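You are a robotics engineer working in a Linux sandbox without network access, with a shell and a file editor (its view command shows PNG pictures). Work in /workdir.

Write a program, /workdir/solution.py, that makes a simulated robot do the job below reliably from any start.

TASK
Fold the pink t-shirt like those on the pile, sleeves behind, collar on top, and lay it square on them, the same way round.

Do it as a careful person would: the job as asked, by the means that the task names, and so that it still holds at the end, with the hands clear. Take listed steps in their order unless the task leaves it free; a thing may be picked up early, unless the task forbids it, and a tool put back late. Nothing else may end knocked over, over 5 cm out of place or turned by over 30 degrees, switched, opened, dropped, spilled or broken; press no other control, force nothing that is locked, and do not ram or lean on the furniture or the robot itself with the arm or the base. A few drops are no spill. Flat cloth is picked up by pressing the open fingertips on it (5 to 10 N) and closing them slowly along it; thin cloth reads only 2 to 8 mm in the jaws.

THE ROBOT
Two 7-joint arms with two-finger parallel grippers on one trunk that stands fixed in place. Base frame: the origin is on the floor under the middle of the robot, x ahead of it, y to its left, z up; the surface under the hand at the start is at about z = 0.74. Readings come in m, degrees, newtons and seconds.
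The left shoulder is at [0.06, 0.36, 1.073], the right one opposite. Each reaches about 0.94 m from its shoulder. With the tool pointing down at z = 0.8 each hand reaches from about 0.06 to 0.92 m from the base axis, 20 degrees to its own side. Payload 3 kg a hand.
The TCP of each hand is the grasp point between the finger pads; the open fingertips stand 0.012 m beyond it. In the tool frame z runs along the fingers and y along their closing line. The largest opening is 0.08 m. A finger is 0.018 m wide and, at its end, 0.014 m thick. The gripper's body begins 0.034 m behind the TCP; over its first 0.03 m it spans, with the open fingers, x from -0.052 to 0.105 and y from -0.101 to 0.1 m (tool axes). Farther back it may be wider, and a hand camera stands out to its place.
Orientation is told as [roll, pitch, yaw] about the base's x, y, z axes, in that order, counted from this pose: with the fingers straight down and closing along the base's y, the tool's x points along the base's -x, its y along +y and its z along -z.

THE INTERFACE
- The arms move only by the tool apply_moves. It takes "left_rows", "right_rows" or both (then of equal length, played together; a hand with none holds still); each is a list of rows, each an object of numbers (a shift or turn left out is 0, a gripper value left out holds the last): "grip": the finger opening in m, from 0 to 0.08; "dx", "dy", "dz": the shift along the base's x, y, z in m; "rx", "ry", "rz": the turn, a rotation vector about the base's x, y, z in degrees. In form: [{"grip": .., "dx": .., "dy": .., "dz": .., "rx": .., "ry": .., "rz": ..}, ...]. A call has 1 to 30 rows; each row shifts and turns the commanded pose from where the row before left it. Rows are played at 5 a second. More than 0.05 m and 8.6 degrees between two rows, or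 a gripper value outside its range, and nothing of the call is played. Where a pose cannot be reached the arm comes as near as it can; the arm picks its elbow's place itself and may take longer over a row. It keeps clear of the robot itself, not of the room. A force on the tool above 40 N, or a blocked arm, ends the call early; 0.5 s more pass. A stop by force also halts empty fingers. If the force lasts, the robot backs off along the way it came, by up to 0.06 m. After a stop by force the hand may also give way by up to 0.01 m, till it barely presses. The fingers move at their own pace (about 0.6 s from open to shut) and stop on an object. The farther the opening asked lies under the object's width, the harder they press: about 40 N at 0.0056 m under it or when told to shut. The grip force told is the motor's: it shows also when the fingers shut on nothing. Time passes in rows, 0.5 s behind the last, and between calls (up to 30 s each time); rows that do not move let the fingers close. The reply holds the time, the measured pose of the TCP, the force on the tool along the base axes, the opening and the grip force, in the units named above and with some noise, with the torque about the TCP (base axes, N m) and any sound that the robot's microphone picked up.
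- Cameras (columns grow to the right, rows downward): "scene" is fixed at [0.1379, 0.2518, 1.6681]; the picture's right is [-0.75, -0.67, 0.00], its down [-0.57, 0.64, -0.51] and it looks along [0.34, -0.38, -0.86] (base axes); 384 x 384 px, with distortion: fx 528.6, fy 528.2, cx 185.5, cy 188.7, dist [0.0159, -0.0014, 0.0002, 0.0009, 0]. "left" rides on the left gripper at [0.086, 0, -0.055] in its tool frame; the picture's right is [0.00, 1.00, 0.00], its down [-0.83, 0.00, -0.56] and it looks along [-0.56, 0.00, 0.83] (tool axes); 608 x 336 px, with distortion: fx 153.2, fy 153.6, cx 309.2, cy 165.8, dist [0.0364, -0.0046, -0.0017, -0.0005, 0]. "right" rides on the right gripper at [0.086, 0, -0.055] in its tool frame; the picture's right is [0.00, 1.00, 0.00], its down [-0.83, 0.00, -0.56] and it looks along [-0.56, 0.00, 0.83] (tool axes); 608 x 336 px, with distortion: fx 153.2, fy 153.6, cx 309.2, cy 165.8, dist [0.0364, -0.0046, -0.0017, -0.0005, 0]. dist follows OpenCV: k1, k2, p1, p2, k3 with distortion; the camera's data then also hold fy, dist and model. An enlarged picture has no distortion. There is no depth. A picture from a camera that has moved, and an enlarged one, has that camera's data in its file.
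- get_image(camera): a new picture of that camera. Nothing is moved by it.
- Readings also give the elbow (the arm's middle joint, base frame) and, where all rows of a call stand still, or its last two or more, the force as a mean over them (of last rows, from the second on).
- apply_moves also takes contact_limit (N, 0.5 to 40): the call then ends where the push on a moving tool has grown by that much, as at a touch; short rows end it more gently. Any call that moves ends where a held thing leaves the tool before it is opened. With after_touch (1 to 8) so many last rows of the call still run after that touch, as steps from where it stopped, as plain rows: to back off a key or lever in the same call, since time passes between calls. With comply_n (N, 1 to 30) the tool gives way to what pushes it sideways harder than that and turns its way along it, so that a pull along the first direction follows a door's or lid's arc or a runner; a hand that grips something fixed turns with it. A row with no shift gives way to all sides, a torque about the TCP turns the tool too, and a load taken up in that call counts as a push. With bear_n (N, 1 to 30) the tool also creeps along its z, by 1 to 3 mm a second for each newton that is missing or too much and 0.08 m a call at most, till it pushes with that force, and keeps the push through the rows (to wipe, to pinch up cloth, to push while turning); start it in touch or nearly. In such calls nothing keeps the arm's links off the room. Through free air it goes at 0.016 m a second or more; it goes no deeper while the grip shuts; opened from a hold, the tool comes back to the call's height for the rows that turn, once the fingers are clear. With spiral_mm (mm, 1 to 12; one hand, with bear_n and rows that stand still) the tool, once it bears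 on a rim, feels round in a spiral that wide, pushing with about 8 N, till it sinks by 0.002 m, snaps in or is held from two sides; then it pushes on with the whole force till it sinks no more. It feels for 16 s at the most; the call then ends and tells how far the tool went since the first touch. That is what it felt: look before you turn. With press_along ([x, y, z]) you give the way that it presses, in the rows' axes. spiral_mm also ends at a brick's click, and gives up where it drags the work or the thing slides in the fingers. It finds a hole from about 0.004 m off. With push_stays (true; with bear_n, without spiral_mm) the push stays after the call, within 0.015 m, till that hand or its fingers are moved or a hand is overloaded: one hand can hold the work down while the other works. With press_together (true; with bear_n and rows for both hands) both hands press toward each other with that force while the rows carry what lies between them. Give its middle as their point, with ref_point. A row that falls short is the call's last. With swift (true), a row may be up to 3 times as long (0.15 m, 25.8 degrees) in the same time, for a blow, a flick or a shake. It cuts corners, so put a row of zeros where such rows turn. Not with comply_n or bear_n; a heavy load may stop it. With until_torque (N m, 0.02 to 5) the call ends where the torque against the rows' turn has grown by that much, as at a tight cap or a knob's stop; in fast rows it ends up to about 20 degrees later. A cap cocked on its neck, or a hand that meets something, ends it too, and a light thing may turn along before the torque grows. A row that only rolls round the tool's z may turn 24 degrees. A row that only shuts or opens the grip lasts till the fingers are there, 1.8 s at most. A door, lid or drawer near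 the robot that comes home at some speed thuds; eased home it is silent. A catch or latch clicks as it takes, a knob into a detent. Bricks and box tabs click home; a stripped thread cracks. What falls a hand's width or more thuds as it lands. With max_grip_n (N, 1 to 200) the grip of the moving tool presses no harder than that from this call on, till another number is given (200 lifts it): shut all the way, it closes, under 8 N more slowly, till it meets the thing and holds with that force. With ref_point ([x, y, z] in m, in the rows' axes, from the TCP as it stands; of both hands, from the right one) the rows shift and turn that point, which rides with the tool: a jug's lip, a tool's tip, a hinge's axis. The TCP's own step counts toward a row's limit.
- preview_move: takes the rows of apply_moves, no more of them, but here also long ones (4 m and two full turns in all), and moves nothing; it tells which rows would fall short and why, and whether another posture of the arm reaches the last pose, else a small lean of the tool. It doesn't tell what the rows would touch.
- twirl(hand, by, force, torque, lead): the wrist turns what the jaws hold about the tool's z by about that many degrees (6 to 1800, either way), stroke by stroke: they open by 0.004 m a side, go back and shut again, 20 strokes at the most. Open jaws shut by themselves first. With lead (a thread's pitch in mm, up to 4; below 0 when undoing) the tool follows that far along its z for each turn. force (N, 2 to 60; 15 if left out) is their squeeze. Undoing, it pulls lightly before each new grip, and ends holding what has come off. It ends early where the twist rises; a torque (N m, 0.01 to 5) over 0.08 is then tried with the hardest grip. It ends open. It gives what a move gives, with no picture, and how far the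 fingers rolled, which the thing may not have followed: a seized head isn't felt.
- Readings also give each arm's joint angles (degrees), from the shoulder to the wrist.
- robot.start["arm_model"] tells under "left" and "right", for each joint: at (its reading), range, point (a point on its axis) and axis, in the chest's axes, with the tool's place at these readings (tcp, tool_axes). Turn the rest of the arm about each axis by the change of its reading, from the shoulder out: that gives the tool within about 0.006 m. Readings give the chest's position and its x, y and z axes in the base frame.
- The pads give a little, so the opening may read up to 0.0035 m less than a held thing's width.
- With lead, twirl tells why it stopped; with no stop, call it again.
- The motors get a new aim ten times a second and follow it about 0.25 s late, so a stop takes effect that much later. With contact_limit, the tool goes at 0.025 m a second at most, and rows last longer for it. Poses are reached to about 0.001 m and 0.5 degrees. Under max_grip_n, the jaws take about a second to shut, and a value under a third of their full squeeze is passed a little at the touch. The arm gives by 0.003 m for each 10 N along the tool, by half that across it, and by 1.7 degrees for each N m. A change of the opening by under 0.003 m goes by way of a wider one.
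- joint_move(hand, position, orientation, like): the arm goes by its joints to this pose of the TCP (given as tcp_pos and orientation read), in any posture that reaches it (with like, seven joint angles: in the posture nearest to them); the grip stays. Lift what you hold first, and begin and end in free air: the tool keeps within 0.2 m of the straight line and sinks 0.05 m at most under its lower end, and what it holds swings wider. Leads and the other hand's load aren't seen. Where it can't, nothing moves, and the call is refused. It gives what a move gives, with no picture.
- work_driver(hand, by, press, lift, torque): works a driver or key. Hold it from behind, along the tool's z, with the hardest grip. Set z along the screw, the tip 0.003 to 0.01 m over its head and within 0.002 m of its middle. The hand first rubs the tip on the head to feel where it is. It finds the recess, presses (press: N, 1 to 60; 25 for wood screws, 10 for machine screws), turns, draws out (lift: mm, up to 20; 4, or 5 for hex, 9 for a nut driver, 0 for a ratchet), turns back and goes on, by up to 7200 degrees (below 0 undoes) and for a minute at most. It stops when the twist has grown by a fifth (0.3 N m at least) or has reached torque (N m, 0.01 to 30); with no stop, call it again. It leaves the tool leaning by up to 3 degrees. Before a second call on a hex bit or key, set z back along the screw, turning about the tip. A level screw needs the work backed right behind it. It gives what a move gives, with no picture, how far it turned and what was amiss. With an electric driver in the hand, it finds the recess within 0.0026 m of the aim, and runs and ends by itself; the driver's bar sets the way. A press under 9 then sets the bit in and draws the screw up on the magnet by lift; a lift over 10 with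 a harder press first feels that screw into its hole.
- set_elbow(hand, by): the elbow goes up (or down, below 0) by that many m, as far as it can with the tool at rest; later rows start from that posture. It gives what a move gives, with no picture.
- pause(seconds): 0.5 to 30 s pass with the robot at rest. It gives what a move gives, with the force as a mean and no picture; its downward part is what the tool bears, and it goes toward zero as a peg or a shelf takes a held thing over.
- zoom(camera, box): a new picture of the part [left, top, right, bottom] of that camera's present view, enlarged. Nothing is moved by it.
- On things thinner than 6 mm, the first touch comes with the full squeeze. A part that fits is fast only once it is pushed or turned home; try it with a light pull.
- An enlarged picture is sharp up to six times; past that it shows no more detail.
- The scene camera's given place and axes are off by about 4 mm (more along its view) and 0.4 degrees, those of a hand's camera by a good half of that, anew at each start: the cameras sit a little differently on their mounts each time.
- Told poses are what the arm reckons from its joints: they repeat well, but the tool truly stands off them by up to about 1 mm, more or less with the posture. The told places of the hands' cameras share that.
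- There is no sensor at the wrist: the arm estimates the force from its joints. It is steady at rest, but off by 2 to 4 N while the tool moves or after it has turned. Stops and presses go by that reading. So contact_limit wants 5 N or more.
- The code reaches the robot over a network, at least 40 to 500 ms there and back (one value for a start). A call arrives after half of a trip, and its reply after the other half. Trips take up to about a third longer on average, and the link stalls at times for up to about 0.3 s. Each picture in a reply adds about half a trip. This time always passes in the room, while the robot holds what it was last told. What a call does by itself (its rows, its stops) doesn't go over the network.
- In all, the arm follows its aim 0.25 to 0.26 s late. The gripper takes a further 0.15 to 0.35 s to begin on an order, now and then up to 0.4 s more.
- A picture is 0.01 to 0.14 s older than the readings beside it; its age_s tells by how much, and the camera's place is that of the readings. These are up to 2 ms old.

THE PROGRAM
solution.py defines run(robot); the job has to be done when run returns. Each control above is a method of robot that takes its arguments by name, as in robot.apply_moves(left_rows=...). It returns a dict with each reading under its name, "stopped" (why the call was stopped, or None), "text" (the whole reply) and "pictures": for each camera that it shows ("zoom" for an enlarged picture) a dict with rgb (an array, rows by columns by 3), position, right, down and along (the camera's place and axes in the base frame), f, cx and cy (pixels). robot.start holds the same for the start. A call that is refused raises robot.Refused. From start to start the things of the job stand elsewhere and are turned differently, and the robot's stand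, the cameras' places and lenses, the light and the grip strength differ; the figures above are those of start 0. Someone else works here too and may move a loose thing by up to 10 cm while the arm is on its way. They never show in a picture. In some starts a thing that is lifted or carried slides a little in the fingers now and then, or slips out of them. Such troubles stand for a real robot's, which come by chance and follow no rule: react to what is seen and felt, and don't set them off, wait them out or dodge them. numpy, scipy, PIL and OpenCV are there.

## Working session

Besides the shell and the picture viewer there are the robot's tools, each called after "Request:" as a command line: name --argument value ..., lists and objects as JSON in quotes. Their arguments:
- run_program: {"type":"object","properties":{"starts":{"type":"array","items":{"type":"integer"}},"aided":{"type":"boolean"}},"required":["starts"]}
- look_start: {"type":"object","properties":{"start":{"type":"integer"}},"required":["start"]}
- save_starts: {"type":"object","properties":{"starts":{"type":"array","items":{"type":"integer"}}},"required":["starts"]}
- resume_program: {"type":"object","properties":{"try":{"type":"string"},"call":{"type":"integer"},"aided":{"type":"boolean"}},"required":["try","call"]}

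Start 0 reads:
t: 0.0
left_tcp_pos: [0.4899, 0.3472, 1.0017]
left_orientation: [-0.1, -0.1, 0.2]
left_wrist_force: [0.0, 0.0, 0.0]
left_wrist_torque: [0.0, 0.0, 0.0]
left_opening: 0.08
left_grip_force: 0.2
left_joint angles: [1.6, -14.9, 0.1, 146.1, 0.1, 48.6, 1.7]
left_elbow: [0.0589, 0.3598, 1.4]
right_tcp_pos: [0.5886, -0.1645, 1.0417]
right_orientation: [0.0, -0.1, 0.0]
right_wrist_force: [0.0, 0.0, 0.0]
right_wrist_torque: [0.0, 0.0, 0.0]
right_opening: 0.08
right_grip_force: 0.0
right_joint angles: [15.2, 4.3, 5.2, 117.7, -0.5, 57.9, 20.6]
right_elbow: [0.1598, -0.3249, 1.3821]
chest position: [0.0001, -0.0001, 1.0729]
chest axes: [[1.0, 0.0, 0.0], [0.0, 1.0, 0.0], [0.0, 0.0, 1.0]]
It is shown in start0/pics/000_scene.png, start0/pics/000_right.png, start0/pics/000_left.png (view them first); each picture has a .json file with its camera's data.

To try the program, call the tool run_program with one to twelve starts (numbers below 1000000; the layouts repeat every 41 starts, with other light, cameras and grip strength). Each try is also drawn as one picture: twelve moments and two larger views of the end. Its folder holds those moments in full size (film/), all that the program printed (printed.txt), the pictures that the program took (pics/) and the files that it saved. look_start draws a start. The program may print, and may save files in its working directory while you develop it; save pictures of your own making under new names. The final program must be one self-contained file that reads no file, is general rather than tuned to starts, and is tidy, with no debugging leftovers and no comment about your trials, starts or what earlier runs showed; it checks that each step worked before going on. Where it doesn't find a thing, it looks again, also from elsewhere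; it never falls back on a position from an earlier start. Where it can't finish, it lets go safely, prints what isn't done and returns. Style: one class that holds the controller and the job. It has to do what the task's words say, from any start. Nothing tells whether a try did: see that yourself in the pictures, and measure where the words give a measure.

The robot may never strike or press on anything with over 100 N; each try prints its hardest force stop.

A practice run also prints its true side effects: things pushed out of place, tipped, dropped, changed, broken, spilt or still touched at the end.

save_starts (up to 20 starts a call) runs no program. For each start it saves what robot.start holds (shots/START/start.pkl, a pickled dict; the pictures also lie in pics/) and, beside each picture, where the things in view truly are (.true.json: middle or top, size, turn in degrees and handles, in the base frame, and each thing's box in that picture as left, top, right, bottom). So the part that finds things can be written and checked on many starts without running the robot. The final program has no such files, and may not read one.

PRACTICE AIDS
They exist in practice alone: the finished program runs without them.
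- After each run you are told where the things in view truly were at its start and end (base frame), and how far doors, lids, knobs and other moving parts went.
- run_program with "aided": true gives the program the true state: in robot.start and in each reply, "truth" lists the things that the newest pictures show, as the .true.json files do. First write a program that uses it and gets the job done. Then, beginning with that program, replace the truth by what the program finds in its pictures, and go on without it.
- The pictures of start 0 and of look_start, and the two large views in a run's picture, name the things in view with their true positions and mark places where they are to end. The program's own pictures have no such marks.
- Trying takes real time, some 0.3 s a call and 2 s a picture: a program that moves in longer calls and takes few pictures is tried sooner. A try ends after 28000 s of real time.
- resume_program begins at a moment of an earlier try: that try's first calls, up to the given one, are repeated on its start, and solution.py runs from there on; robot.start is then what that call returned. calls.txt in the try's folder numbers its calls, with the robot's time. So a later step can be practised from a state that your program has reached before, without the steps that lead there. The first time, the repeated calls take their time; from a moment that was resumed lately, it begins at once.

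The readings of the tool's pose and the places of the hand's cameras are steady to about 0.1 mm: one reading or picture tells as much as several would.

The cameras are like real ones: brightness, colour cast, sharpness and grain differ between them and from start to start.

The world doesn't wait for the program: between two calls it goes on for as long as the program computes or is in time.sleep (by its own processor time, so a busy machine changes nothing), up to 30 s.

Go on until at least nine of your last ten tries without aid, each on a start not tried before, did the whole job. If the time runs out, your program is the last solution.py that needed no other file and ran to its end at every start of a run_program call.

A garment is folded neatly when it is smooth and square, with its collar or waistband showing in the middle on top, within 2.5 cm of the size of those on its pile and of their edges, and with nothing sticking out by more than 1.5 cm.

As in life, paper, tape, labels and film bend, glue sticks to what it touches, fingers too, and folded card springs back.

```bash
cd /workdir; ls -laR . | head -50; cat start0/pics/*.json; nproc; free -g; python3 -c "import cv2, scipy, numpy; print(cv2.__version__, scipy.__version__, numpy.__version__)"
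```

```text
.:
total 16
drwxr-xr-x  4 agent agent 4096 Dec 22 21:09 .
drwxr-xr-x 22 root  root  4096 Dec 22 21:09 ..
drwxr-xr-x  2 agent agent 4096 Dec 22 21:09 pics
drwxr-xr-x  3 agent agent 4096 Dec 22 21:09 start0

./pics:
total 8
drwxr-xr-x 2 agent agent 4096 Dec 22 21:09 .
drwxr-xr-x 4 agent agent 4096 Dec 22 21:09 ..

./start0:
total 12
drwxr-xr-x 3 agent agent 4096 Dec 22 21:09 .
drwxr-xr-x 4 agent agent 4096 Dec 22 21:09 ..
drwxr-xr-x 2 agent agent 4096 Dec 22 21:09 pics

./start0/pics:
total 696
drwxr-xr-x 2 agent agent   4096 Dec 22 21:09 .
drwxr-xr-x 3 agent agent   4096 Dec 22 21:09 ..
-rw-r--r-- 1 agent agent    275 Jan  1  1970 000_left.json
-rw-r--r-- 1 agent agent 221521 Jan  1  1970 000_left.png
-rw-r--r-- 1 agent agent    275 Jan  1  1970 000_right.json
-rw-r--r-- 1 agent agent 253385 Jan  1  1970 000_right.png
-rw-r--r-- 1 agent agent    276 Jan  1  1970 000_scene.json
-rw-r--r-- 1 agent agent 211889 Jan  1  1970 000_scene.png
{"position": [0.4046, 0.347, 1.0564], "right": [-0.0014, 1.0, -0.001], "down": [0.8265, 0.0018, 0.5628], "along": [0.5628, -0.0001, -0.8265], "f": 153.2, "cx": 309.2, "cy": 165.8, "fy": 153.6, "dist": [0.0364, -0.0046, -0.0017, -0.0005, 0], "model": "radial", "age_s": 0.045}{"position": [0.503, -0.1656, 1.0964], "right": [0.0005, 1.0, 0.0006], "down": [0.8265, -0.0008, 0.5629], "along": [0.5629, 0.0002, -0.8265], "f": 153.2, "cx": 309.2, "cy": 165.8, "fy": 153.6, "dist": [0.0364, -0.0046, -0.0017, -0.0005, 0], "model": "radial", "age_s": 0.042}{"position": [0.1379, 0.2518, 1.6681], "right": [-0.7455, -0.6666, 0.0], "down": [-0.573, 0.6409, -0.5108], "along": [0.3405, -0.3808, -0.8597], "f": 528.6, "cx": 185.5, "cy": 188.7, "fy": 528.2, "dist": [0.0159, -0.0014, 0.0002, 0.0009, 0], "model": "radial", "age_s": 0.043}2
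               total        used        free      shared  buff/cache   available
Mem:               3           0           3           0           0           3
Swap:              0           0           0
4.12.0 1.16.1 2.3.5
```

View /workdir/start0/pics/000_scene.png

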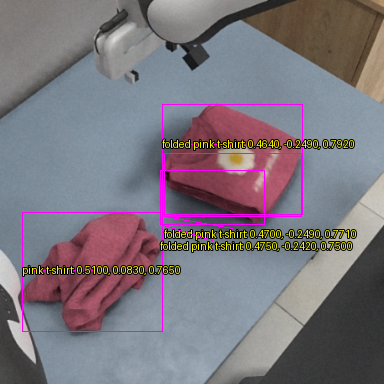

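View /workdir/start0/pics/000_right.png

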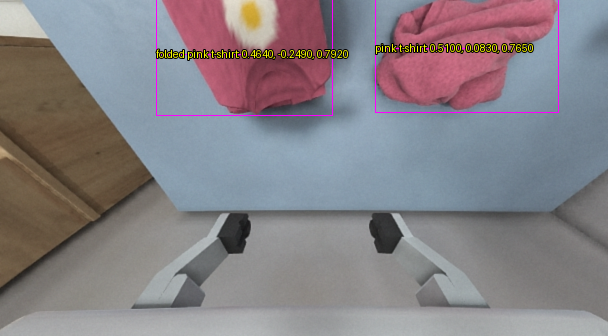

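View /workdir/start0/pics/000_left.png

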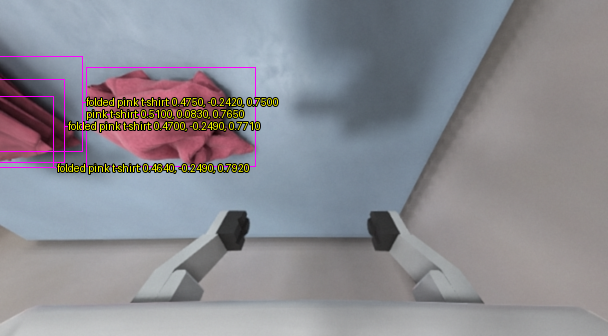

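Request:
save_starts --starts '[0,1,2,3,4,5,6,7,8,9,10,11,12,13,14,15,16,17,18,19]'

```text
shots/0: start.pkl, pics/000_scene.true.json, pics/000_right.true.json, pics/000_left.true.json
shots/1: start.pkl, pics/000_scene.true.json, pics/000_right.true.json, pics/000_left.true.json
shots/2: start.pkl, pics/000_scene.true.json, pics/000_right.true.json, pics/000_left.true.json
shots/3: start.pkl, pics/000_scene.true.json, pics/000_right.true.json, pics/000_left.true.json
shots/4: start.pkl, pics/000_scene.true.json, pics/000_right.true.json, pics/000_left.true.json
shots/5: start.pkl, pics/000_scene.true.json, pics/000_right.true.json, pics/000_left.true.json
shots/6: start.pkl, pics/000_scene.true.json, pics/000_right.true.json, pics/000_left.true.json
shots/7: start.pkl, pics/000_scene.true.json, pics/000_right.true.json, pics/000_left.true.json
shots/8: start.pkl, pics/000_scene.true.json, pics/000_right.true.json, pics/000_left.true.json
shots/9: start.pkl, pics/000_scene.true.json, pics/000_right.true.json, pics/000_left.true.json
shots/10: start.pkl, pics/000_scene.true.json, pics/000_right.true.json, pics/000_left.true.json
shots/11: start.pkl, pics/000_scene.true.json, pics/000_right.true.json, pics/000_left.true.json
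shots/12: start.pkl, pics/000_scene.true.json, pics/000_right.true.json, pics/000_left.true.json
shots/13: start.pkl, pics/000_scene.true.json, pics/000_right.true.json, pics/000_left.true.json
shots/14: start.pkl, pics/000_scene.true.json, pics/000_right.true.json, pics/000_left.true.json
shots/15: start.pkl, pics/000_scene.true.json, pics/000_right.true.json, pics/000_left.true.json
shots/16: start.pkl, pics/000_scene.true.json, pics/000_right.true.json, pics/000_left.true.json
shots/17: start.pkl, pics/000_scene.true.json, pics/000_right.true.json, pics/000_left.true.json
shots/18: start.pkl, pics/000_scene.true.json, pics/000_right.true.json, pics/000_left.true.json
shots/19: start.pkl, pics/000_scene.true.json, pics/000_right.true.json, pics/000_left.true.json
```

```bash
cd /workdir; ls shots/0 shots/0/pics; cat shots/0/pics/000_scene.true.json; echo; python3 -c "
import pickle
d=pickle.load(open('shots/0/start.pkl','rb'))
for k,v in d.items():
    if k=='pictures':
        for c,p in v.items(): print(c,{a:(b if a!='rgb' else b.shape) for a,b in p.items()})
    else: print(k,repr(v))
"
python3 -c "
from PIL import Image
W=Image.new('RGB',(384*5,384*4))
for i in range(20):
    W.paste(Image.open(f'shots/{i}/pics/000_scene.png'),(i%5*384,i//5*384))
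W.save('m.png')
"; pip list 2>/dev/null; which gcc g++ cc clang
```

```text
shots/0:
pics
start.pkl

shots/0/pics:
000_left.json
000_left.png
000_left.true.json
000_right.json
000_right.png
000_right.true.json
000_scene.json
000_scene.png
000_scene.true.json
{"time_s": 0.0, "things": [{"name": "pink t-shirt", "centre": [0.51, 0.083, 0.765], "corners": [[0.45, 0.195, 0.757], [0.449, -0.021, 0.752], [0.555, -0.02, 0.756], [0.579, 0.216, 0.744]], "top_z": 0.824, "own_corners": [[0.428, 0.056, 0.742], [0.518, 0.051, 0.754], [0.459, 0.171, 0.741], [0.517, 0.008, 0.741]], "lies_open": 0.19, "neck": [0.547, 0.186, 0.743], "box": [22, 212, 162, 331]}, {"name": "folded pink t-shirt", "centre": [0.464, -0.249, 0.792], "size": [0.215, 0.244, 0.021], "yaw": -76.0, "tilt": 0, "foot_top_z": [0.781, 0.802], "box": [162, 104, 302, 214]}, {"name": "folded pink t-shirt", "centre": [0.47, -0.249, 0.771], "size": [0.215, 0.244, 0.021], "yaw": -75.0, "tilt": 0, "foot_top_z": [0.759, 0.783], "box": [164, 153, 301, 216]}, {"name": "folded pink t-shirt", "centre": [0.475, -0.242, 0.75], "size": [0.215, 0.244, 0.021], "yaw": -78.0, "tilt": 0, "foot_top_z": [0.738, 0.762], "box": [160, 170, 264, 224]}]}
stopped None
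text 't: 0.0\nleft_tcp_pos: [0.4899, 0.3472, 1.0017]\nleft_orientation: [-0.1, -0.1, 0.2]\nleft_wrist_force: [0.0, 0.0, 0.0]\nleft_wrist_torque: [0.0, 0.0, 0.0]\nleft_opening: 0.08\nleft_grip_force: 0.2\nleft_joint angles: [1.6, -14.9, 0.1, 146.1, 0.1, 48.6, 1.7]\nleft_elbow: [0.0589, 0.3598, 1.4]\nright_tcp_pos: [0.5886, -0.1645, 1.0417]\nright_orientation: [0.0, -0.1, 0.0]\nright_wrist_force: [0.0, 0.0, 0.0]\nright_wrist_torque: [0.0, 0.0, 0.0]\nright_opening: 0.08\nright_grip_force: 0.0\nright_joint angles: [15.2, 4.3, 5.2, 117.7, -0.5, 57.9, 20.6]\nright_elbow: [0.1598, -0.3249, 1.3821]\nchest position: [0.0001, -0.0001, 1.0729]\nchest axes: [[1.0, 0.0, 0.0], [0.0, 1.0, 0.0], [0.0, 0.0, 1.0]]'
t 0.0
left_tcp_pos [0.4899, 0.3472, 1.0017]
left_orientation [-0.1, -0.1, 0.2]
left_wrist_force [0.0, 0.0, 0.0]
left_wrist_torque [0.0, 0.0, 0.0]
left_opening 0.08
left_grip_force 0.2
left_joint angles [1.6, -14.9, 0.1, 146.1, 0.1, 48.6, 1.7]
left_elbow [0.0589, 0.3598, 1.4]
right_tcp_pos [0.5886, -0.1645, 1.0417]
right_orientation [0.0, -0.1, 0.0]
right_wrist_force [0.0, 0.0, 0.0]
right_wrist_torque [0.0, 0.0, 0.0]
right_opening 0.08
right_grip_force 0.0
right_joint angles [15.2, 4.3, 5.2, 117.7, -0.5, 57.9, 20.6]
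right_elbow [0.1598, -0.3249, 1.3821]
chest position [0.0001, -0.0001, 1.0729]
chest axes [[1.0, 0.0, 0.0], [0.0, 1.0, 0.0], [0.0, 0.0, 1.0]]
scene {'position': array([0.1379, 0.2518, 1.6681]), 'right': array([-0.7455, -0.6666,  0.    ]), 'down': array([-0.573 ,  0.6409, -0.5108]), 'along': array([ 0.3405, -0.3808, -0.8597]), 'f': 528.6, 'cx': 185.5, 'cy': 188.7, 'fy': 528.2, 'dist': array([ 0.0159, -0.0014,  0.0002,  0.0009,  0.    ]), 'model': 'radial', 'age_s': 0.043, 'rgb': (384, 384, 3)}
right {'position': array([ 0.503 , -0.1656,  1.0964]), 'right': array([5.e-04, 1.e+00, 6.e-04]), 'down': array([ 8.265e-01, -8.000e-04,  5.629e-01]), 'along': array([ 5.629e-01,  2.000e-04, -8.265e-01]), 'f': 153.2, 'cx': 309.2, 'cy': 165.8, 'fy': 153.6, 'dist': array([ 0.0364, -0.0046, -0.0017, -0.0005,  0.    ]), 'model': 'radial', 'age_s': 0.042, 'rgb': (336, 608, 3)}
left {'position': array([0.4046, 0.347 , 1.0564]), 'right': array([-0.0014,  1.    , -0.001 ]), 'down': array([0.8265, 0.0018, 0.5628]), 'along': array([ 5.628e-01, -1.000e-04, -8.265e-01]), 'f': 153.2, 'cx': 309.2, 'cy': 165.8, 'fy': 153.6, 'dist': array([ 0.0364, -0.0046, -0.0017, -0.0005,  0.    ]), 'model': 'radial', 'age_s': 0.045, 'rgb': (336, 608, 3)}
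arm_model {'left': {'at': [1.58, -14.89, 0.08, 146.15, 0.12, 48.63, 1.74], 'range': [[-164.0, 164.0], [-99.0, 99.0], [-164.0, 164.0], [6.0, 174.0], [-164.0, 164.0], [-33.0, 179.0], [-209.0, 119.0]], 'point': [[0.06, 0.36, 0.0], [0.06, 0.36, 0.0], [-0.0212, 0.3622, 0.3054], [0.0585, 0.3599, 0.3266], [0.4015, 0.3501, 0.1354], [0.4015, 0.3501, 0.1354], [0.4896, 0.3475, 0.0286]], 'axis': [[0.0, 0.0, -1.0], [0.0276, 0.9996, 0.0], [0.2569, -0.0071, -0.9664], [0.029, 0.9996, 0.0004], [-0.7515, 0.0215, 0.6594], [0.0276, 0.9996, -0.0012], [-0.0019, 0.0012, 1.0]], 'slides': [False, False, False, False, False, False, False], 'tcp': [0.4898, 0.3474, -0.0714], 'tool_axes': [[-1.0, -0.0027, -0.0019], [-0.0027, 1.0, -0.0013], [0.0019, -0.0012, -1.0]]}, 'right': {'at': [15.23, 4.31, 5.15, 117.71, -0.47, 57.89, 20.58], 'range': [[-164.0, 164.0], [-99.0, 99.0], [-164.0, 164.0], [6.0, 174.0], [-164.0, 164.0], [-33.0, 179.0], [-209.0, 119.0]], 'point': [[0.06, -0.36, 0.0], [0.06, -0.36, 0.0], [0.0829, -0.3538, 0.3151], [0.16, -0.3251, 0.3089], [0.506, -0.1957, 0.1754], [0.506, -0.1957, 0.1754], [0.5886, -0.1647, 0.0686]], 'axis': [[0.0, 0.0, 1.0], [-0.2627, 0.9649, 0.0], [0.0725, 0.0197, 0.9972], [-0.348, 0.9375, 0.0067], [0.7938, 0.2985, -0.5299], [-0.352, 0.936, -0.0001], [0.0019, 0.0005, -1.0]], 'slides': [False, False, False, False, False, False, False], 'tcp': [0.5887, -0.1646, -0.0314], 'tool_axes': [[-1.0, -0.0005, -0.0019], [-0.0005, 1.0, 0.0005], [0.0019, 0.0005, -1.0]]}}which: no gcc in (/usr/local/sbin:/usr/local/bin:/usr/sbin:/usr/bin:/sbin:/bin)
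which: no g++ in (/usr/local/sbin:/usr/local/bin:/usr/sbin:/usr/bin:/sbin:/bin)
which: no cc in (/usr/local/sbin:/usr/local/bin:/usr/sbin:/usr/bin:/sbin:/bin)
which: no clang in (/usr/local/sbin:/usr/local/bin:/usr/sbin:/usr/bin:/sbin:/bin)
```

View /workdir/m.png

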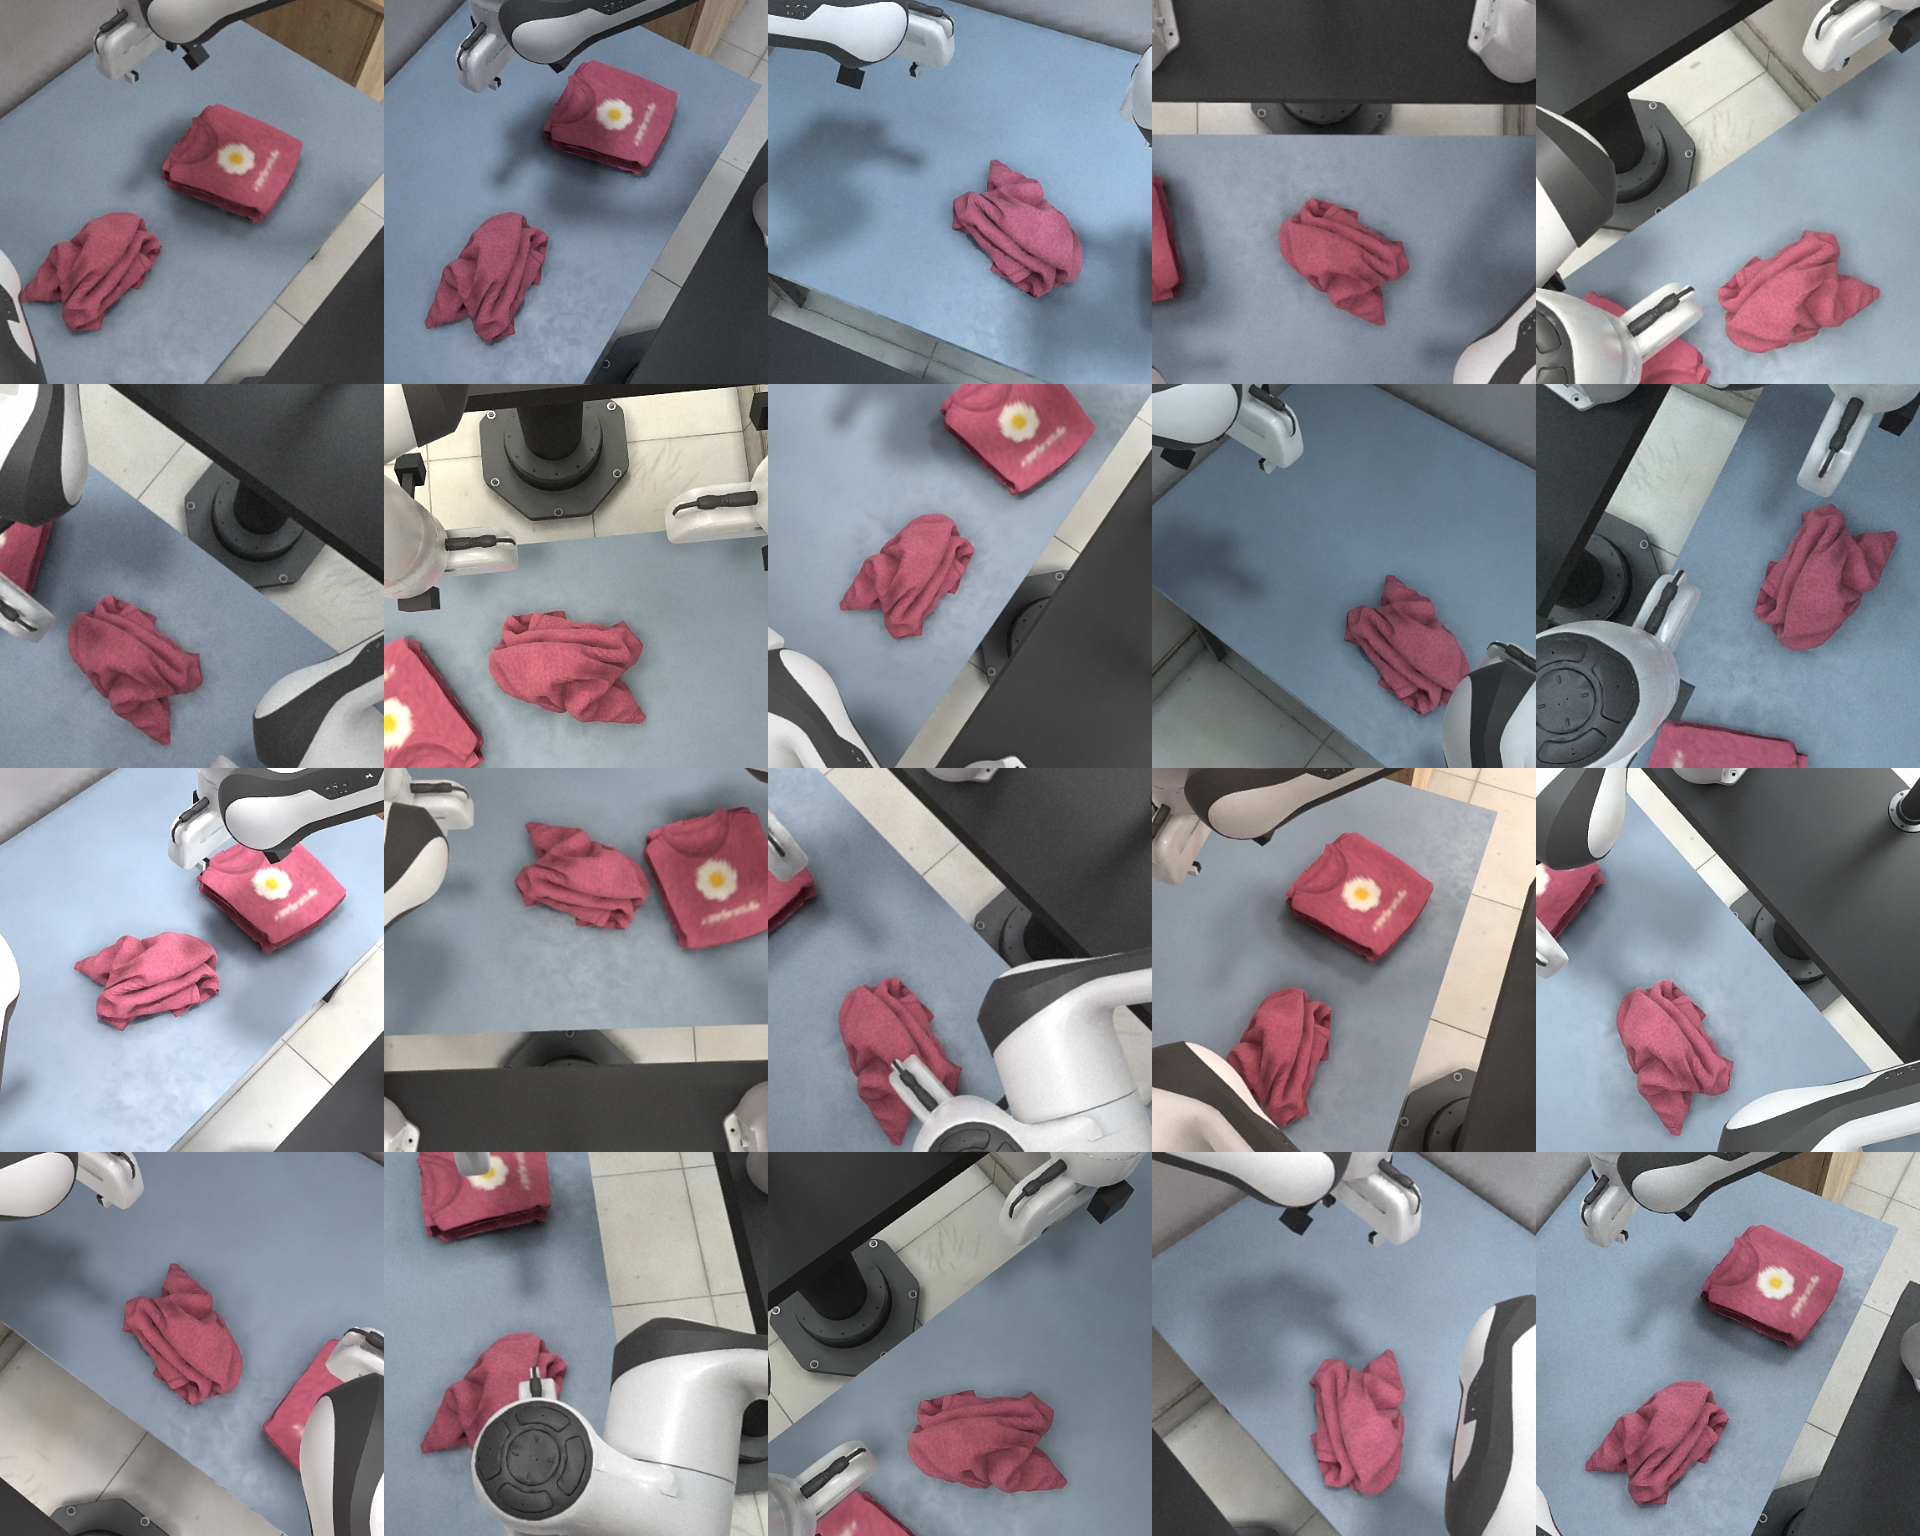

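Request:
look_start --start 0

```text
t: 0.0
left_tcp_pos: [0.4899, 0.3472, 1.0017]
left_orientation: [-0.1, -0.1, 0.2]
left_wrist_force: [0.0, 0.0, 0.0]
left_wrist_torque: [0.0, 0.0, 0.0]
left_opening: 0.08
left_grip_force: 0.2
left_joint angles: [1.6, -14.9, 0.1, 146.1, 0.1, 48.6, 1.7]
left_elbow: [0.0589, 0.3598, 1.4]
right_tcp_pos: [0.5886, -0.1645, 1.0417]
right_orientation: [0.0, -0.1, 0.0]
right_wrist_force: [0.0, 0.0, 0.0]
right_wrist_torque: [0.0, 0.0, 0.0]
right_opening: 0.08
right_grip_force: 0.0
right_joint angles: [15.2, 4.3, 5.2, 117.7, -0.5, 57.9, 20.6]
right_elbow: [0.1598, -0.3249, 1.3821]
chest position: [0.0001, -0.0001, 1.0729]
chest axes: [[1.0, 0.0, 0.0], [0.0, 1.0, 0.0], [0.0, 0.0, 1.0]]
pictures: runs/002_start0/pics/000_scene.png, runs/002_start0/pics/000_right.png, runs/002_start0/pics/000_left.png
```

```bash
mkdir -p /workdir/dev; cd /workdir; cat > dev/ortho0.py <<'EOF'
import pickle,numpy as np,cv2
def proj(p,P):
    d=P-p['position']; z=d@p['along']; ok=z>0.02; z=np.maximum(z,0.02)
    x=d@p['right']/z; y=d@p['down']/z
    k1,k2,p1,p2,k3=p.get('dist',np.zeros(5)); r2=x*x+y*y
    ok&=r2<5.2
    s=1+k1*r2+k2*r2*r2
    return (x*s+2*p1*x*y+p2*(r2+2*x*x))*p['f']+p['cx'],(y*s+p1*(r2+2*y*y)+2*p2*x*y)*p.get('fy',p['f'])+p['cy'],ok
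res=0.005
X,Y=np.meshgrid(np.arange(1.4,0,-res),np.arange(1,-1,-res),indexing='ij')
P=np.stack([X,Y,X*0+0.74],-1)
ims=[]
for i in range(20):
    d=pickle.load(open(f'shots/{i}/start.pkl','rb'))
    out=np.zeros(X.shape+(3,),np.uint8)
    for c in ['scene','left','right']:
        p=d['pictures'][c]; u,v,ok=proj(p,P); h,w=p['rgb'].shape[:2]
        ok&=(u>0)&(u<w-1)&(v>0)&(v<(h-1 if c=='scene' else 300))
        im=cv2.remap(p['rgb'],u.astype('f4'),v.astype('f4'),1)
        out[ok]=im[ok]
    for y in np.arange(-1,1,.2): out[:,int(round((1-y)/res))-1]//=2
    for x in np.arange(0,1.4,.2): out[int(round((1.4-x)/res))-1]//=2
    ims.append(out)
cv2.imwrite('m.png',np.vstack([np.hstack(ims[i*4:i*4+4]) for i in range(5)])[...,::-1])
EOF
python3 dev/ortho0.py
```

```text
(no output)
```

View /workdir/m.png

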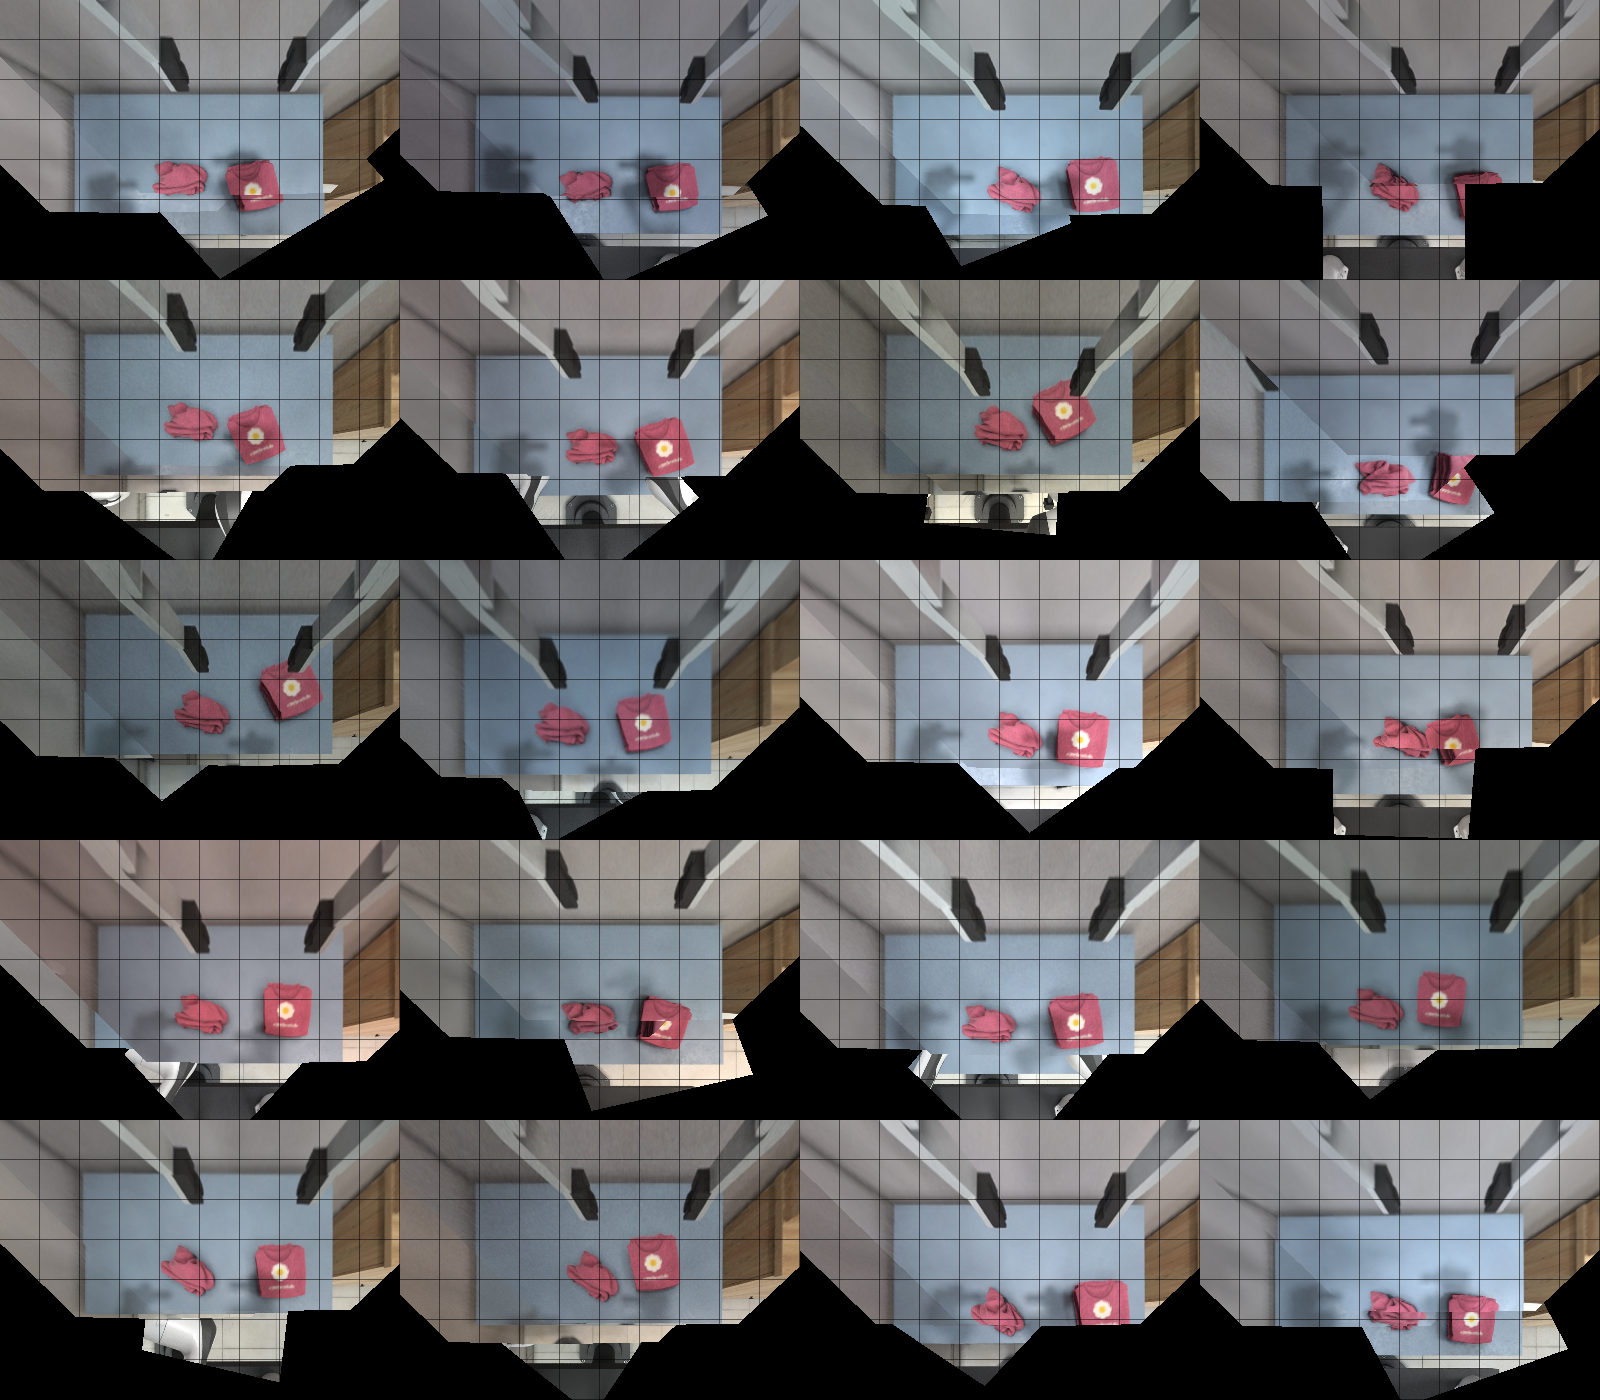

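```bash
cd /workdir; cat > dev/base.py <<'EOF'
import time, pickle
import numpy as np, cv2
from scipy.spatial.transform import Rotation as Rot, Slerp
R0 = np.diag([-1., 1., -1.])
HANDS = ('left', 'right')
def rpy(r=0, p=0, y=0): return Rot.from_euler('xyz', [r, p, y], degrees=True)
class Base:
    def __init__(s, robot):
        s.r = robot; s.st = robot.start; s.n = 0; s.t0 = time.time(); s.calls = 0
    def pos(s, h): return np.array(s.st[h + '_tcp_pos'], float)
    def rot(s, h): return rpy(*s.st[h + '_orientation'])
    def call(s, name, **k):
        o = getattr(s.r, name)(**k); s.calls += 1
        if 'left_tcp_pos' in o: s.st = o
        return o
    def log(s, *a):
        print(f"[{s.calls} t={s.st['t']:.1f} w={time.time()-s.t0:.0f}]", *a, flush=True)
    def state(s, tag=''):
        s.log(tag, *[f"{h[0]}:{s.st[h+'_tcp_pos']} {s.st[h+'_orientation']} F{s.st[h+'_wrist_force']} o={s.st[h+'_opening']} g={s.st[h+'_grip_force']}" for h in HANDS], s.st['stopped'])
    def truth(s, o=None):
        for t in ((o or s.st).get('truth') or []):
            if t['name'] == 'pink t-shirt': return t
    def path(s, ways, speed=0.2, turn=40, **kw):
        """ways: list of {hand: (pos, rot, grip)}"""
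        hands = [h for h in HANDS if any(h in w for w in ways)]
        cur = {h: (s.pos(h), s.rot(h)) for h in hands}
        rows = {h: [] for h in hands}
        for w in ways:
            d = {}; n = w.get('n', 1)
            for h in hands:
                p, r, g = (tuple(w.get(h, ())) + (None,) * 3)[:3]
                p = cur[h][0] if p is None else np.array(p, float); r = cur[h][1] if r is None else r
                d[h] = (p - cur[h][0], (r * cur[h][1].inv()).as_rotvec(degrees=True), g); cur[h] = (p, r)
                n = max(n, int(np.ceil(np.linalg.norm(d[h][0]) / (w.get('speed', speed) / 5) - 1e-6)), int(np.ceil(np.linalg.norm(d[h][1]) / (turn / 5) - 1e-6)))
            for h in hands:
                row = dict(zip(('dx', 'dy', 'dz', 'rx', 'ry', 'rz'), map(float, np.r_[d[h][0], d[h][1]] / n)))
                if d[h][2] is not None: row['grip'] = float(d[h][2])
                rows[h] += [row] * n
        for i in range(0, len(rows[hands[0]]), 30):
            o = s.call('apply_moves', **{h + '_rows': rows[h][i:i + 30] for h in hands}, **kw)
            if o['stopped']: s.log('stopped', o['stopped']); break
        return o
    def go(s, h, p=None, r=None, g=None, **kw): return s.path([{h: (p, r, g)}], **kw)
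    def save(s, p, tag):
        s.n += 1
        cv2.imwrite(f'v{s.n:02d}_{tag}.png', p['rgb'][..., ::-1]); pickle.dump(p, open(f'v{s.n:02d}_{tag}.pkl', 'wb'))
    def pic(s, c, tag=''):
        o = s.call('get_image', camera=c); p = o['pictures'][c]; p['truth'] = o.get('truth'); s.save(p, tag + c); return p
    def zoom(s, c, box, tag=''):
        o = s.call('zoom', camera=c, box=box); p = o['pictures']['zoom']; p['truth'] = o.get('truth'); s.save(p, tag + 'z' + c); return p
EOF
cat > dev/e1.py <<'EOF'
def run(robot):
    b = Base(robot); print(robot.start.get('truth'))
    o = b.path([{'left': ([0.5, 0.15, 1.1], rpy(0, 30, 0)), 'right': ([0.5, -0.3, 1.1], rpy(0, 30, 0))}])
    print(o['text'], list(o), list(o['pictures'])); b.state()
    b.pic('left'); b.log('pic'); b.pic('right'); b.log('pic')
    p = b.zoom('left', [200, 80, 360, 240]); print({k: (v if k != 'rgb' else v.shape) for k, v in p.items()}); b.log('zoom')
    p = b.zoom('right', [240, 60, 420, 240]); b.log('zoom')
    p = b.zoom('left', [0, 0, 608, 336]); print({k: (v if k != 'rgb' else v.shape) for k, v in p.items()}); b.log('zoom')
    b.path([{'left': ([0.565, 0.2, 0.8], rpy(0, 0, 0), 0.05), 'right': ([0.5, -0.3, 1.15], rpy(0, -40, 90))}]); b.state()
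    b.go('left', [0.565, 0.2, 0.74], contact_limit=6); b.state()
    o = b.call('apply_moves', left_rows=[{'grip': g} for g in (0.04, 0.03, 0.02, 0.01, 0, 0)], bear_n=7); b.state(); print(o['text'])
    b.go('left', [0.55, 0.15, 1.0]); b.state()
    b.go('left', [0.55, 0.15, 1.45]); b.state(); print(b.truth())
    b.pic('right'); b.pic('scene'); b.pic('left')
    b.zoom('right', [150, 0, 470, 320]); b.log()
EOF
cat dev/base.py dev/e1.py > solution.py
```

```text
(no output)
```

Request:
run_program --starts '[0]' --aided true

```text
start 0: the program ran to its end; ended at 23 s after 15 calls; force stops 0; side effects: class tee is still touched; picture: runs/003_start0/film.png
truly, at the start (base frame, m): pink t-shirt middle [0.51, 0.083, 0.765], its own corners (two of the hem, then the upper outer ends) [[0.428, 0.056, 0.742], [0.518, 0.051, 0.754], [0.459, 0.171, 0.741], [0.517, 0.008, 0.741]], the middle of its top edge [0.547, 0.186, 0.743], 19% lying open; folded pink t-shirt middle [0.464, -0.249, 0.792], turned -76.0 degrees; folded pink t-shirt middle [0.47, -0.249, 0.771], turned -75.0 degrees; folded pink t-shirt middle [0.475, -0.242, 0.75], turned -78.0 degrees
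truly, at the end (base frame, m): pink t-shirt middle [0.562, 0.146, 1.189], its own corners (two of the hem, then the upper outer ends) [[0.538, 0.076, 0.934], [0.58, 0.168, 0.969], [0.528, 0.09, 1.23], [0.545, 0.2, 1.122]], the middle of its top edge [0.544, 0.165, 1.403], 8% lying open; folded pink t-shirt middle [0.464, -0.249, 0.792], turned -76.0 degrees; folded pink t-shirt middle [0.47, -0.249, 0.771], turned -75.0 degrees; folded pink t-shirt middle [0.475, -0.242, 0.75], turned -78.0 degrees
t_top_z': [0.738, 0.762]}]}
[6 t=1.9 w=6] zoom
[7 t=6.0 w=9]  l:[0.5657, 0.2006, 0.8005] [-0.1, 0.0, -0.3] F[-1.3, 0.4, 1.4] o=0.0499 g=0.1 r:[0.4998, -0.2996, 1.1508] [0.1, -39.9, 89.7] F[-1.7, -1.9, -0.5] o=0.08 g=0.1 None
[8 t=8.8 w=24] stopped stopped in row 2 (left hand): the force on the tool changed by as much as was asked; the commanded pose now lies on the row's line, as far along as the tool got
[8 t=8.8 w=24]  l:[0.5656, 0.1997, 0.7584] [-0.3, 0.0, -0.3] F[1.5, -0.8, 1.8] o=0.0499 g=0.0 r:[0.4993, -0.2999, 1.1507] [0.0, -39.8, 89.8] F[-2.1, -1.7, -0.3] o=0.08 g=0.1 stopped in row 2 (left hand): the force on the tool changed by as much as was asked; the commanded pose now lies on the row's line, as far along as the tool got
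[9 t=17.3 w=97]  l:[0.5658, 0.1989, 0.7578] [-0.6, -0.1, -0.4] F[0.4, -1.8, 7.2] o=0.0041 g=40.1 r:[0.4993, -0.3, 1.1506] [0.0, -39.8, 89.8] F[-2.0, -1.6, -0.2] o=0.08 g=0.2 None
t: 17.3
left_tcp_pos: [0.5658, 0.1989, 0.7578]
left_orientation: [-0.6, -0.1, -0.4]
left_wrist_force: [0.4, -1.8, 7.2]
left_mean force: [0.77, -1.63, 6.85]
left_wrist_torque: [-0.15, 0.19, -0.14]
left_opening: 0.0041
left_grip_force: 40.1
left_joint angles: [12.6, 31.8, 4.2, 128.8, -5.1, 19.3, 20.6]
left_elbow: [0.2891, 0.3019, 1.2978]
right_tcp_pos: [0.4993, -0.3, 1.1506]
right_orientation: [0.0, -39.8, 89.8]
right_wrist_force: [-2.0, -1.6, -0.2]
right_mean force: [-2.02, -1.75, 0.27]
right_wrist_torque: [0.46, -0.08, 0.16]
right_opening: 0.08
right_grip_force: 0.2
right_joint angles: [17.1, -21.2, -21.9, 132.4, 33.6, 73.0, -104.8]
right_elbow: [0.028, -0.402, 1.395]
left joints allow a turn about the tool's z of: [270.0, -140.0]
chest position: [-0.0, -0.0002, 1.0729]
chest axes: [[1.0, 0.0, 0.0002], [0.0, 1.0, 0.0001], [-0.0002, -0.0001, 1.0]]
[10 t=19.3 w=118]  l:[0.549, 0.1508, 0.9978] [-0.1, 0.3, -0.3] F[1.9, -0.9, -1.3] o=0.0038 g=40.5 r:[0.4996, -0.2998, 1.1505] [0.1, -39.8, 89.8] F[-3.0, -1.8, 0.1] o=0.08 g=0.0 None
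[11 t=22.7 w=142]  l:[0.5498, 0.1503, 1.4313] [-0.1, 0.1, -0.3] F[1.9, -0.2, -0.3] o=0.0038 g=40.0 r:[0.4995, -0.2997, 1.1507] [0.0, -39.8, 89.9] F[-2.7, -1.7, 0.5] o=0.08 g=0.0 None
{'name': 'pink t-shirt', 'centre': [0.56, 0.146, 1.189], 'corners': [[0.494, 0.14, 1.208], [0.538, 0.063, 0.941], [0.624, 0.135, 1.117], [0.621, 0.215, 1.124]], 'top_z': 1.434, 'own_corners': [[0.542, 0.071, 0.935], [0.569, 0.172, 0.968], [0.53, 0.088, 1.231], [0.541, 0.199, 1.122]], 'lies_open': 0.09, 'neck': [0.544, 0.164, 1.403]}
[15 t=22.7 w=148]
```

```bash
cd /workdir; ls -R runs/003_start0; cut -c1-600 runs/003_start0/printed.txt | head -40; cat runs/003_start0/calls.txt
```

```text
runs/003_start0:
calls.txt
film
film.png
pics
printed.txt
solution.py
v01_left.pkl
v01_left.png
v02_right.pkl
v02_right.png
v03_zleft.pkl
v03_zleft.png
v04_zright.pkl
v04_zright.png
v05_zleft.pkl
v05_zleft.png
v06_right.pkl
v06_right.png
v07_scene.pkl
v07_scene.png
v08_left.pkl
v08_left.png
v09_zright.pkl
v09_zright.png

runs/003_start0/film:
00_0s.png
01_0s.png
02_6s.png
03_6s.png
04_17s.png
05_17s.png
06_23s.png
07_23s.png
08_23s.png
09_23s.png
10_23s.png
11_23s.png

runs/003_start0/pics:
000_left.json
000_left.png
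000_right.json
000_right.png
000_scene.json
000_scene.png
002_left.json
002_left.png
003_right.json
003_right.png
004_zoom.json
004_zoom.png
005_zoom.json
005_zoom.png
006_zoom.json
006_zoom.png
015_right.json
015_right.png
016_scene.json
016_scene.png
017_left.json
017_left.png
018_zoom.json
018_zoom.png
[{'name': 'pink t-shirt', 'centre': [0.51, 0.083, 0.765], 'corners': [[0.45, 0.195, 0.757], [0.449, -0.021, 0.752], [0.555, -0.02, 0.756], [0.579, 0.216, 0.744]], 'top_z': 0.824, 'own_corners': [[0.428, 0.056, 0.742], [0.518, 0.051, 0.754], [0.459, 0.171, 0.741], [0.517, 0.008, 0.741]], 'lies_open': 0.19, 'neck': [0.547, 0.186, 0.743]}, {'name': 'folded pink t-shirt', 'centre': [0.464, -0.249, 0.792], 'size': [0.215, 0.244, 0.021], 'yaw': -76.0, 'tilt': 0, 'foot_top_z': [0.781, 0.802]}, {'name': 'folded pink t-shirt', 'centre': [0.47, -0.249, 0.771], 'size': [0.215, 0.244, 0.021], 'yaw': -75.0
t: 1.9
left_tcp_pos: [0.4995, 0.1493, 1.0996]
left_orientation: [0.3, 30.0, 0.1]
left_wrist_force: [-0.6, 0.7, 0.1]
left_wrist_torque: [-0.1, 0.0, -0.07]
left_opening: 0.08
left_grip_force: 0.1
left_joint angles: [11.0, 6.4, 10.6, 104.3, 9.4, 97.6, 20.7]
left_elbow: [0.1709, 0.323, 1.3781]
right_tcp_pos: [0.5005, -0.3006, 1.0998]
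right_orientation: [0.1, 29.9, 0.2]
right_wrist_force: [0.3, 1.6, -0.9]
right_wrist_torque: [-0.3, -0.1, 0.01]
right_opening: 0.08
right_grip_force: 0.0
right_joint angles: [7.7, 0.1, -1.4, 111.7, 3.1, 98.0, 5.6]
right_elbow: [0.1429, -0.3511, 1.389]
left joints allow a turn about the tool's z of: [230.0, -100.0]
right joints allow a turn about the tool's z of: [110.0, -210.0]
chest position: [0.0002, -0.0003, 1.0729]
chest axes: [[1.0, -0.0003, 0.0], [0.0003, 1.0, 0.0002], [0.0, -0.0002, 1.0]] ['stopped', 'text', 't', 'left_tcp_pos', 'left_orientation', 'left_wrist_force', 'left_wrist_torque', 'left_opening', 'left_grip_force', 'left_joint angles', 'left_elbow', 'right_tcp_pos', 'right_orientation', 'right_wrist_force', 'right_wrist_torque', 'right_opening', 'right_grip_force', 'right_joint angles', 'right_elbow', "left joints allow a turn about the tool's z of", "right joints allow a turn about the tool's z of", 'chest position', 'chest axes', 'truth', 'pictures'] []
[1 t=1.9 w=2]  l:[0.4995, 0.1493, 1.0996] [0.3, 30.0, 0.1] F[-0.6, 0.7, 0.1] o=0.08 g=0.1 r:[0.5005, -0.3006, 1.0998] [0.1, 29.9, 0.2] F[0.3, 1.6, -0.9] o=0.08 g=0.0 None
[2 t=1.9 w=3] pic
[3 t=1.9 w=4] pic
{'position': array([0.4529, 0.1492, 1.1902]), 'right': array([0.0017, 1.    , 0.0032]), 'down': array([ 0.9975, -0.002 ,  0.0715]), 'along': array([ 0.0715,  0.0031, -0.9975]), 'f': 323.2, 'cx': 363.7, 'cy': 177.7, 'age_s': 0.035, 'rgb': (333, 608, 3), 'truth': [{'name': 'pink t-shirt', 'centre': [0.51, 0.083, 0.765], 'corners': [[0.45, 0.195, 0.757], [0.449, -0.021, 0.752], [0.555, -0.02, 0.756], [0.579, 0.216, 0.744]], 'top_z': 0.824, 'own_corners': [[0.428, 0.056, 0.742], [0.518, 0.051, 0.754], [0.459, 0.171, 0.741], [0.517, 0.008, 0.741]], 'lies_open': 0.19, 'neck': [0.547, 0.186, 0.743]},
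[4 t=1.9 w=4] zoom
[5 t=1.9 w=5] zoom
{'position': array([0.453 , 0.1493, 1.1902]), 'right': array([0.0015, 1.    , 0.0029]), 'down': array([ 0.9975, -0.0017,  0.0715]), 'along': array([ 0.0715,  0.0029, -0.9975]), 'f': 157.4, 'cx': 308.2, 'cy': 163.4, 'age_s': 0.029, 'rgb': (333, 608, 3), 'truth': [{'name': 'pink t-shirt', 'centre': [0.51, 0.083, 0.765], 'corners': [[0.45, 0.195, 0.757], [0.449, -0.021, 0.752], [0.555, -0.02, 0.756], [0.579, 0.216, 0.744]], 'top_z': 0.824, 'own_corners': [[0.428, 0.056, 0.742], [0.518, 0.051, 0.754], [0.459, 0.171, 0.741], [0.517, 0.008, 0.741]], 'lies_open': 0.19, 'neck': [0.547, 0.186, 0.743]},
[6 t=1.9 w=6] zoom
[7 t=6.0 w=9]  l:[0.5657, 0.2006, 0.8005] [-0.1, 0.0, -0.3] F[-1.3, 0.4, 1.4] o=0.0499 g=0.1 r:[0.4998, -0.2996, 1.1508] [0.1, -39.9, 89.7] F[-1.7, -1.9, -0.5] o=0.08 g=0.1 None
[8 t=8.8 w=24] stopped stopped in row 2 (left hand): the force on the tool changed by as much as was asked; the commanded pose now lies on the row's line, as far along as the tool got
[8 t=8.8 w=24]  l:[0.5656, 0.1997, 0.7584] [-0.3, 0.0, -0.3] F[1.5, -0.8, 1.8] o=0.0499 g=0.0 r:[0.4993, -0.2999, 1.1507] [0.0, -39.8, 89.8] F[-2.1, -1.7, -0.3] o=0.08 g=0.1 stopped in row 2 (left hand): the force on the tool changed by as much as was asked; the commanded pose now lies on the row's line, as far along as the tool got
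[9 t=17.3 w=97]  l:[0.5658, 0.1989, 0.7578] [-0.6, -0.1, -0.4] F[0.4, -1.8, 7.2] o=0.0041 g=40.1 r:[0.4993, -0.3, 1.1506] [0.0, -39.8, 89.8] F[-2.0, -1.6, -0.2] o=0.08 g=0.2 None
t: 17.3
left_tcp_pos: [0.5658, 0.1989, 0.7578]
left_orientation: [-0.6, -0.1, -0.4]
left_wrist_force: [0.4, -1.8, 7.2]
left_mean force: [0.77, -1.63, 6.85]
left_wrist_torque: [-0.15, 0.19, -0.14]
1 1.9 s apply_moves
2 2.0 s get_image
3 2.1 s get_image
4 2.2 s zoom
5 2.4 s zoom
6 2.5 s zoom
7 6.0 s apply_moves
8 8.8 s apply_moves
9 17.3 s apply_moves
10 19.3 s apply_moves
11 22.7 s apply_moves
12 22.8 s get_image
13 22.9 s get_image
14 23.0 s get_image
15 23.1 s zoom
```

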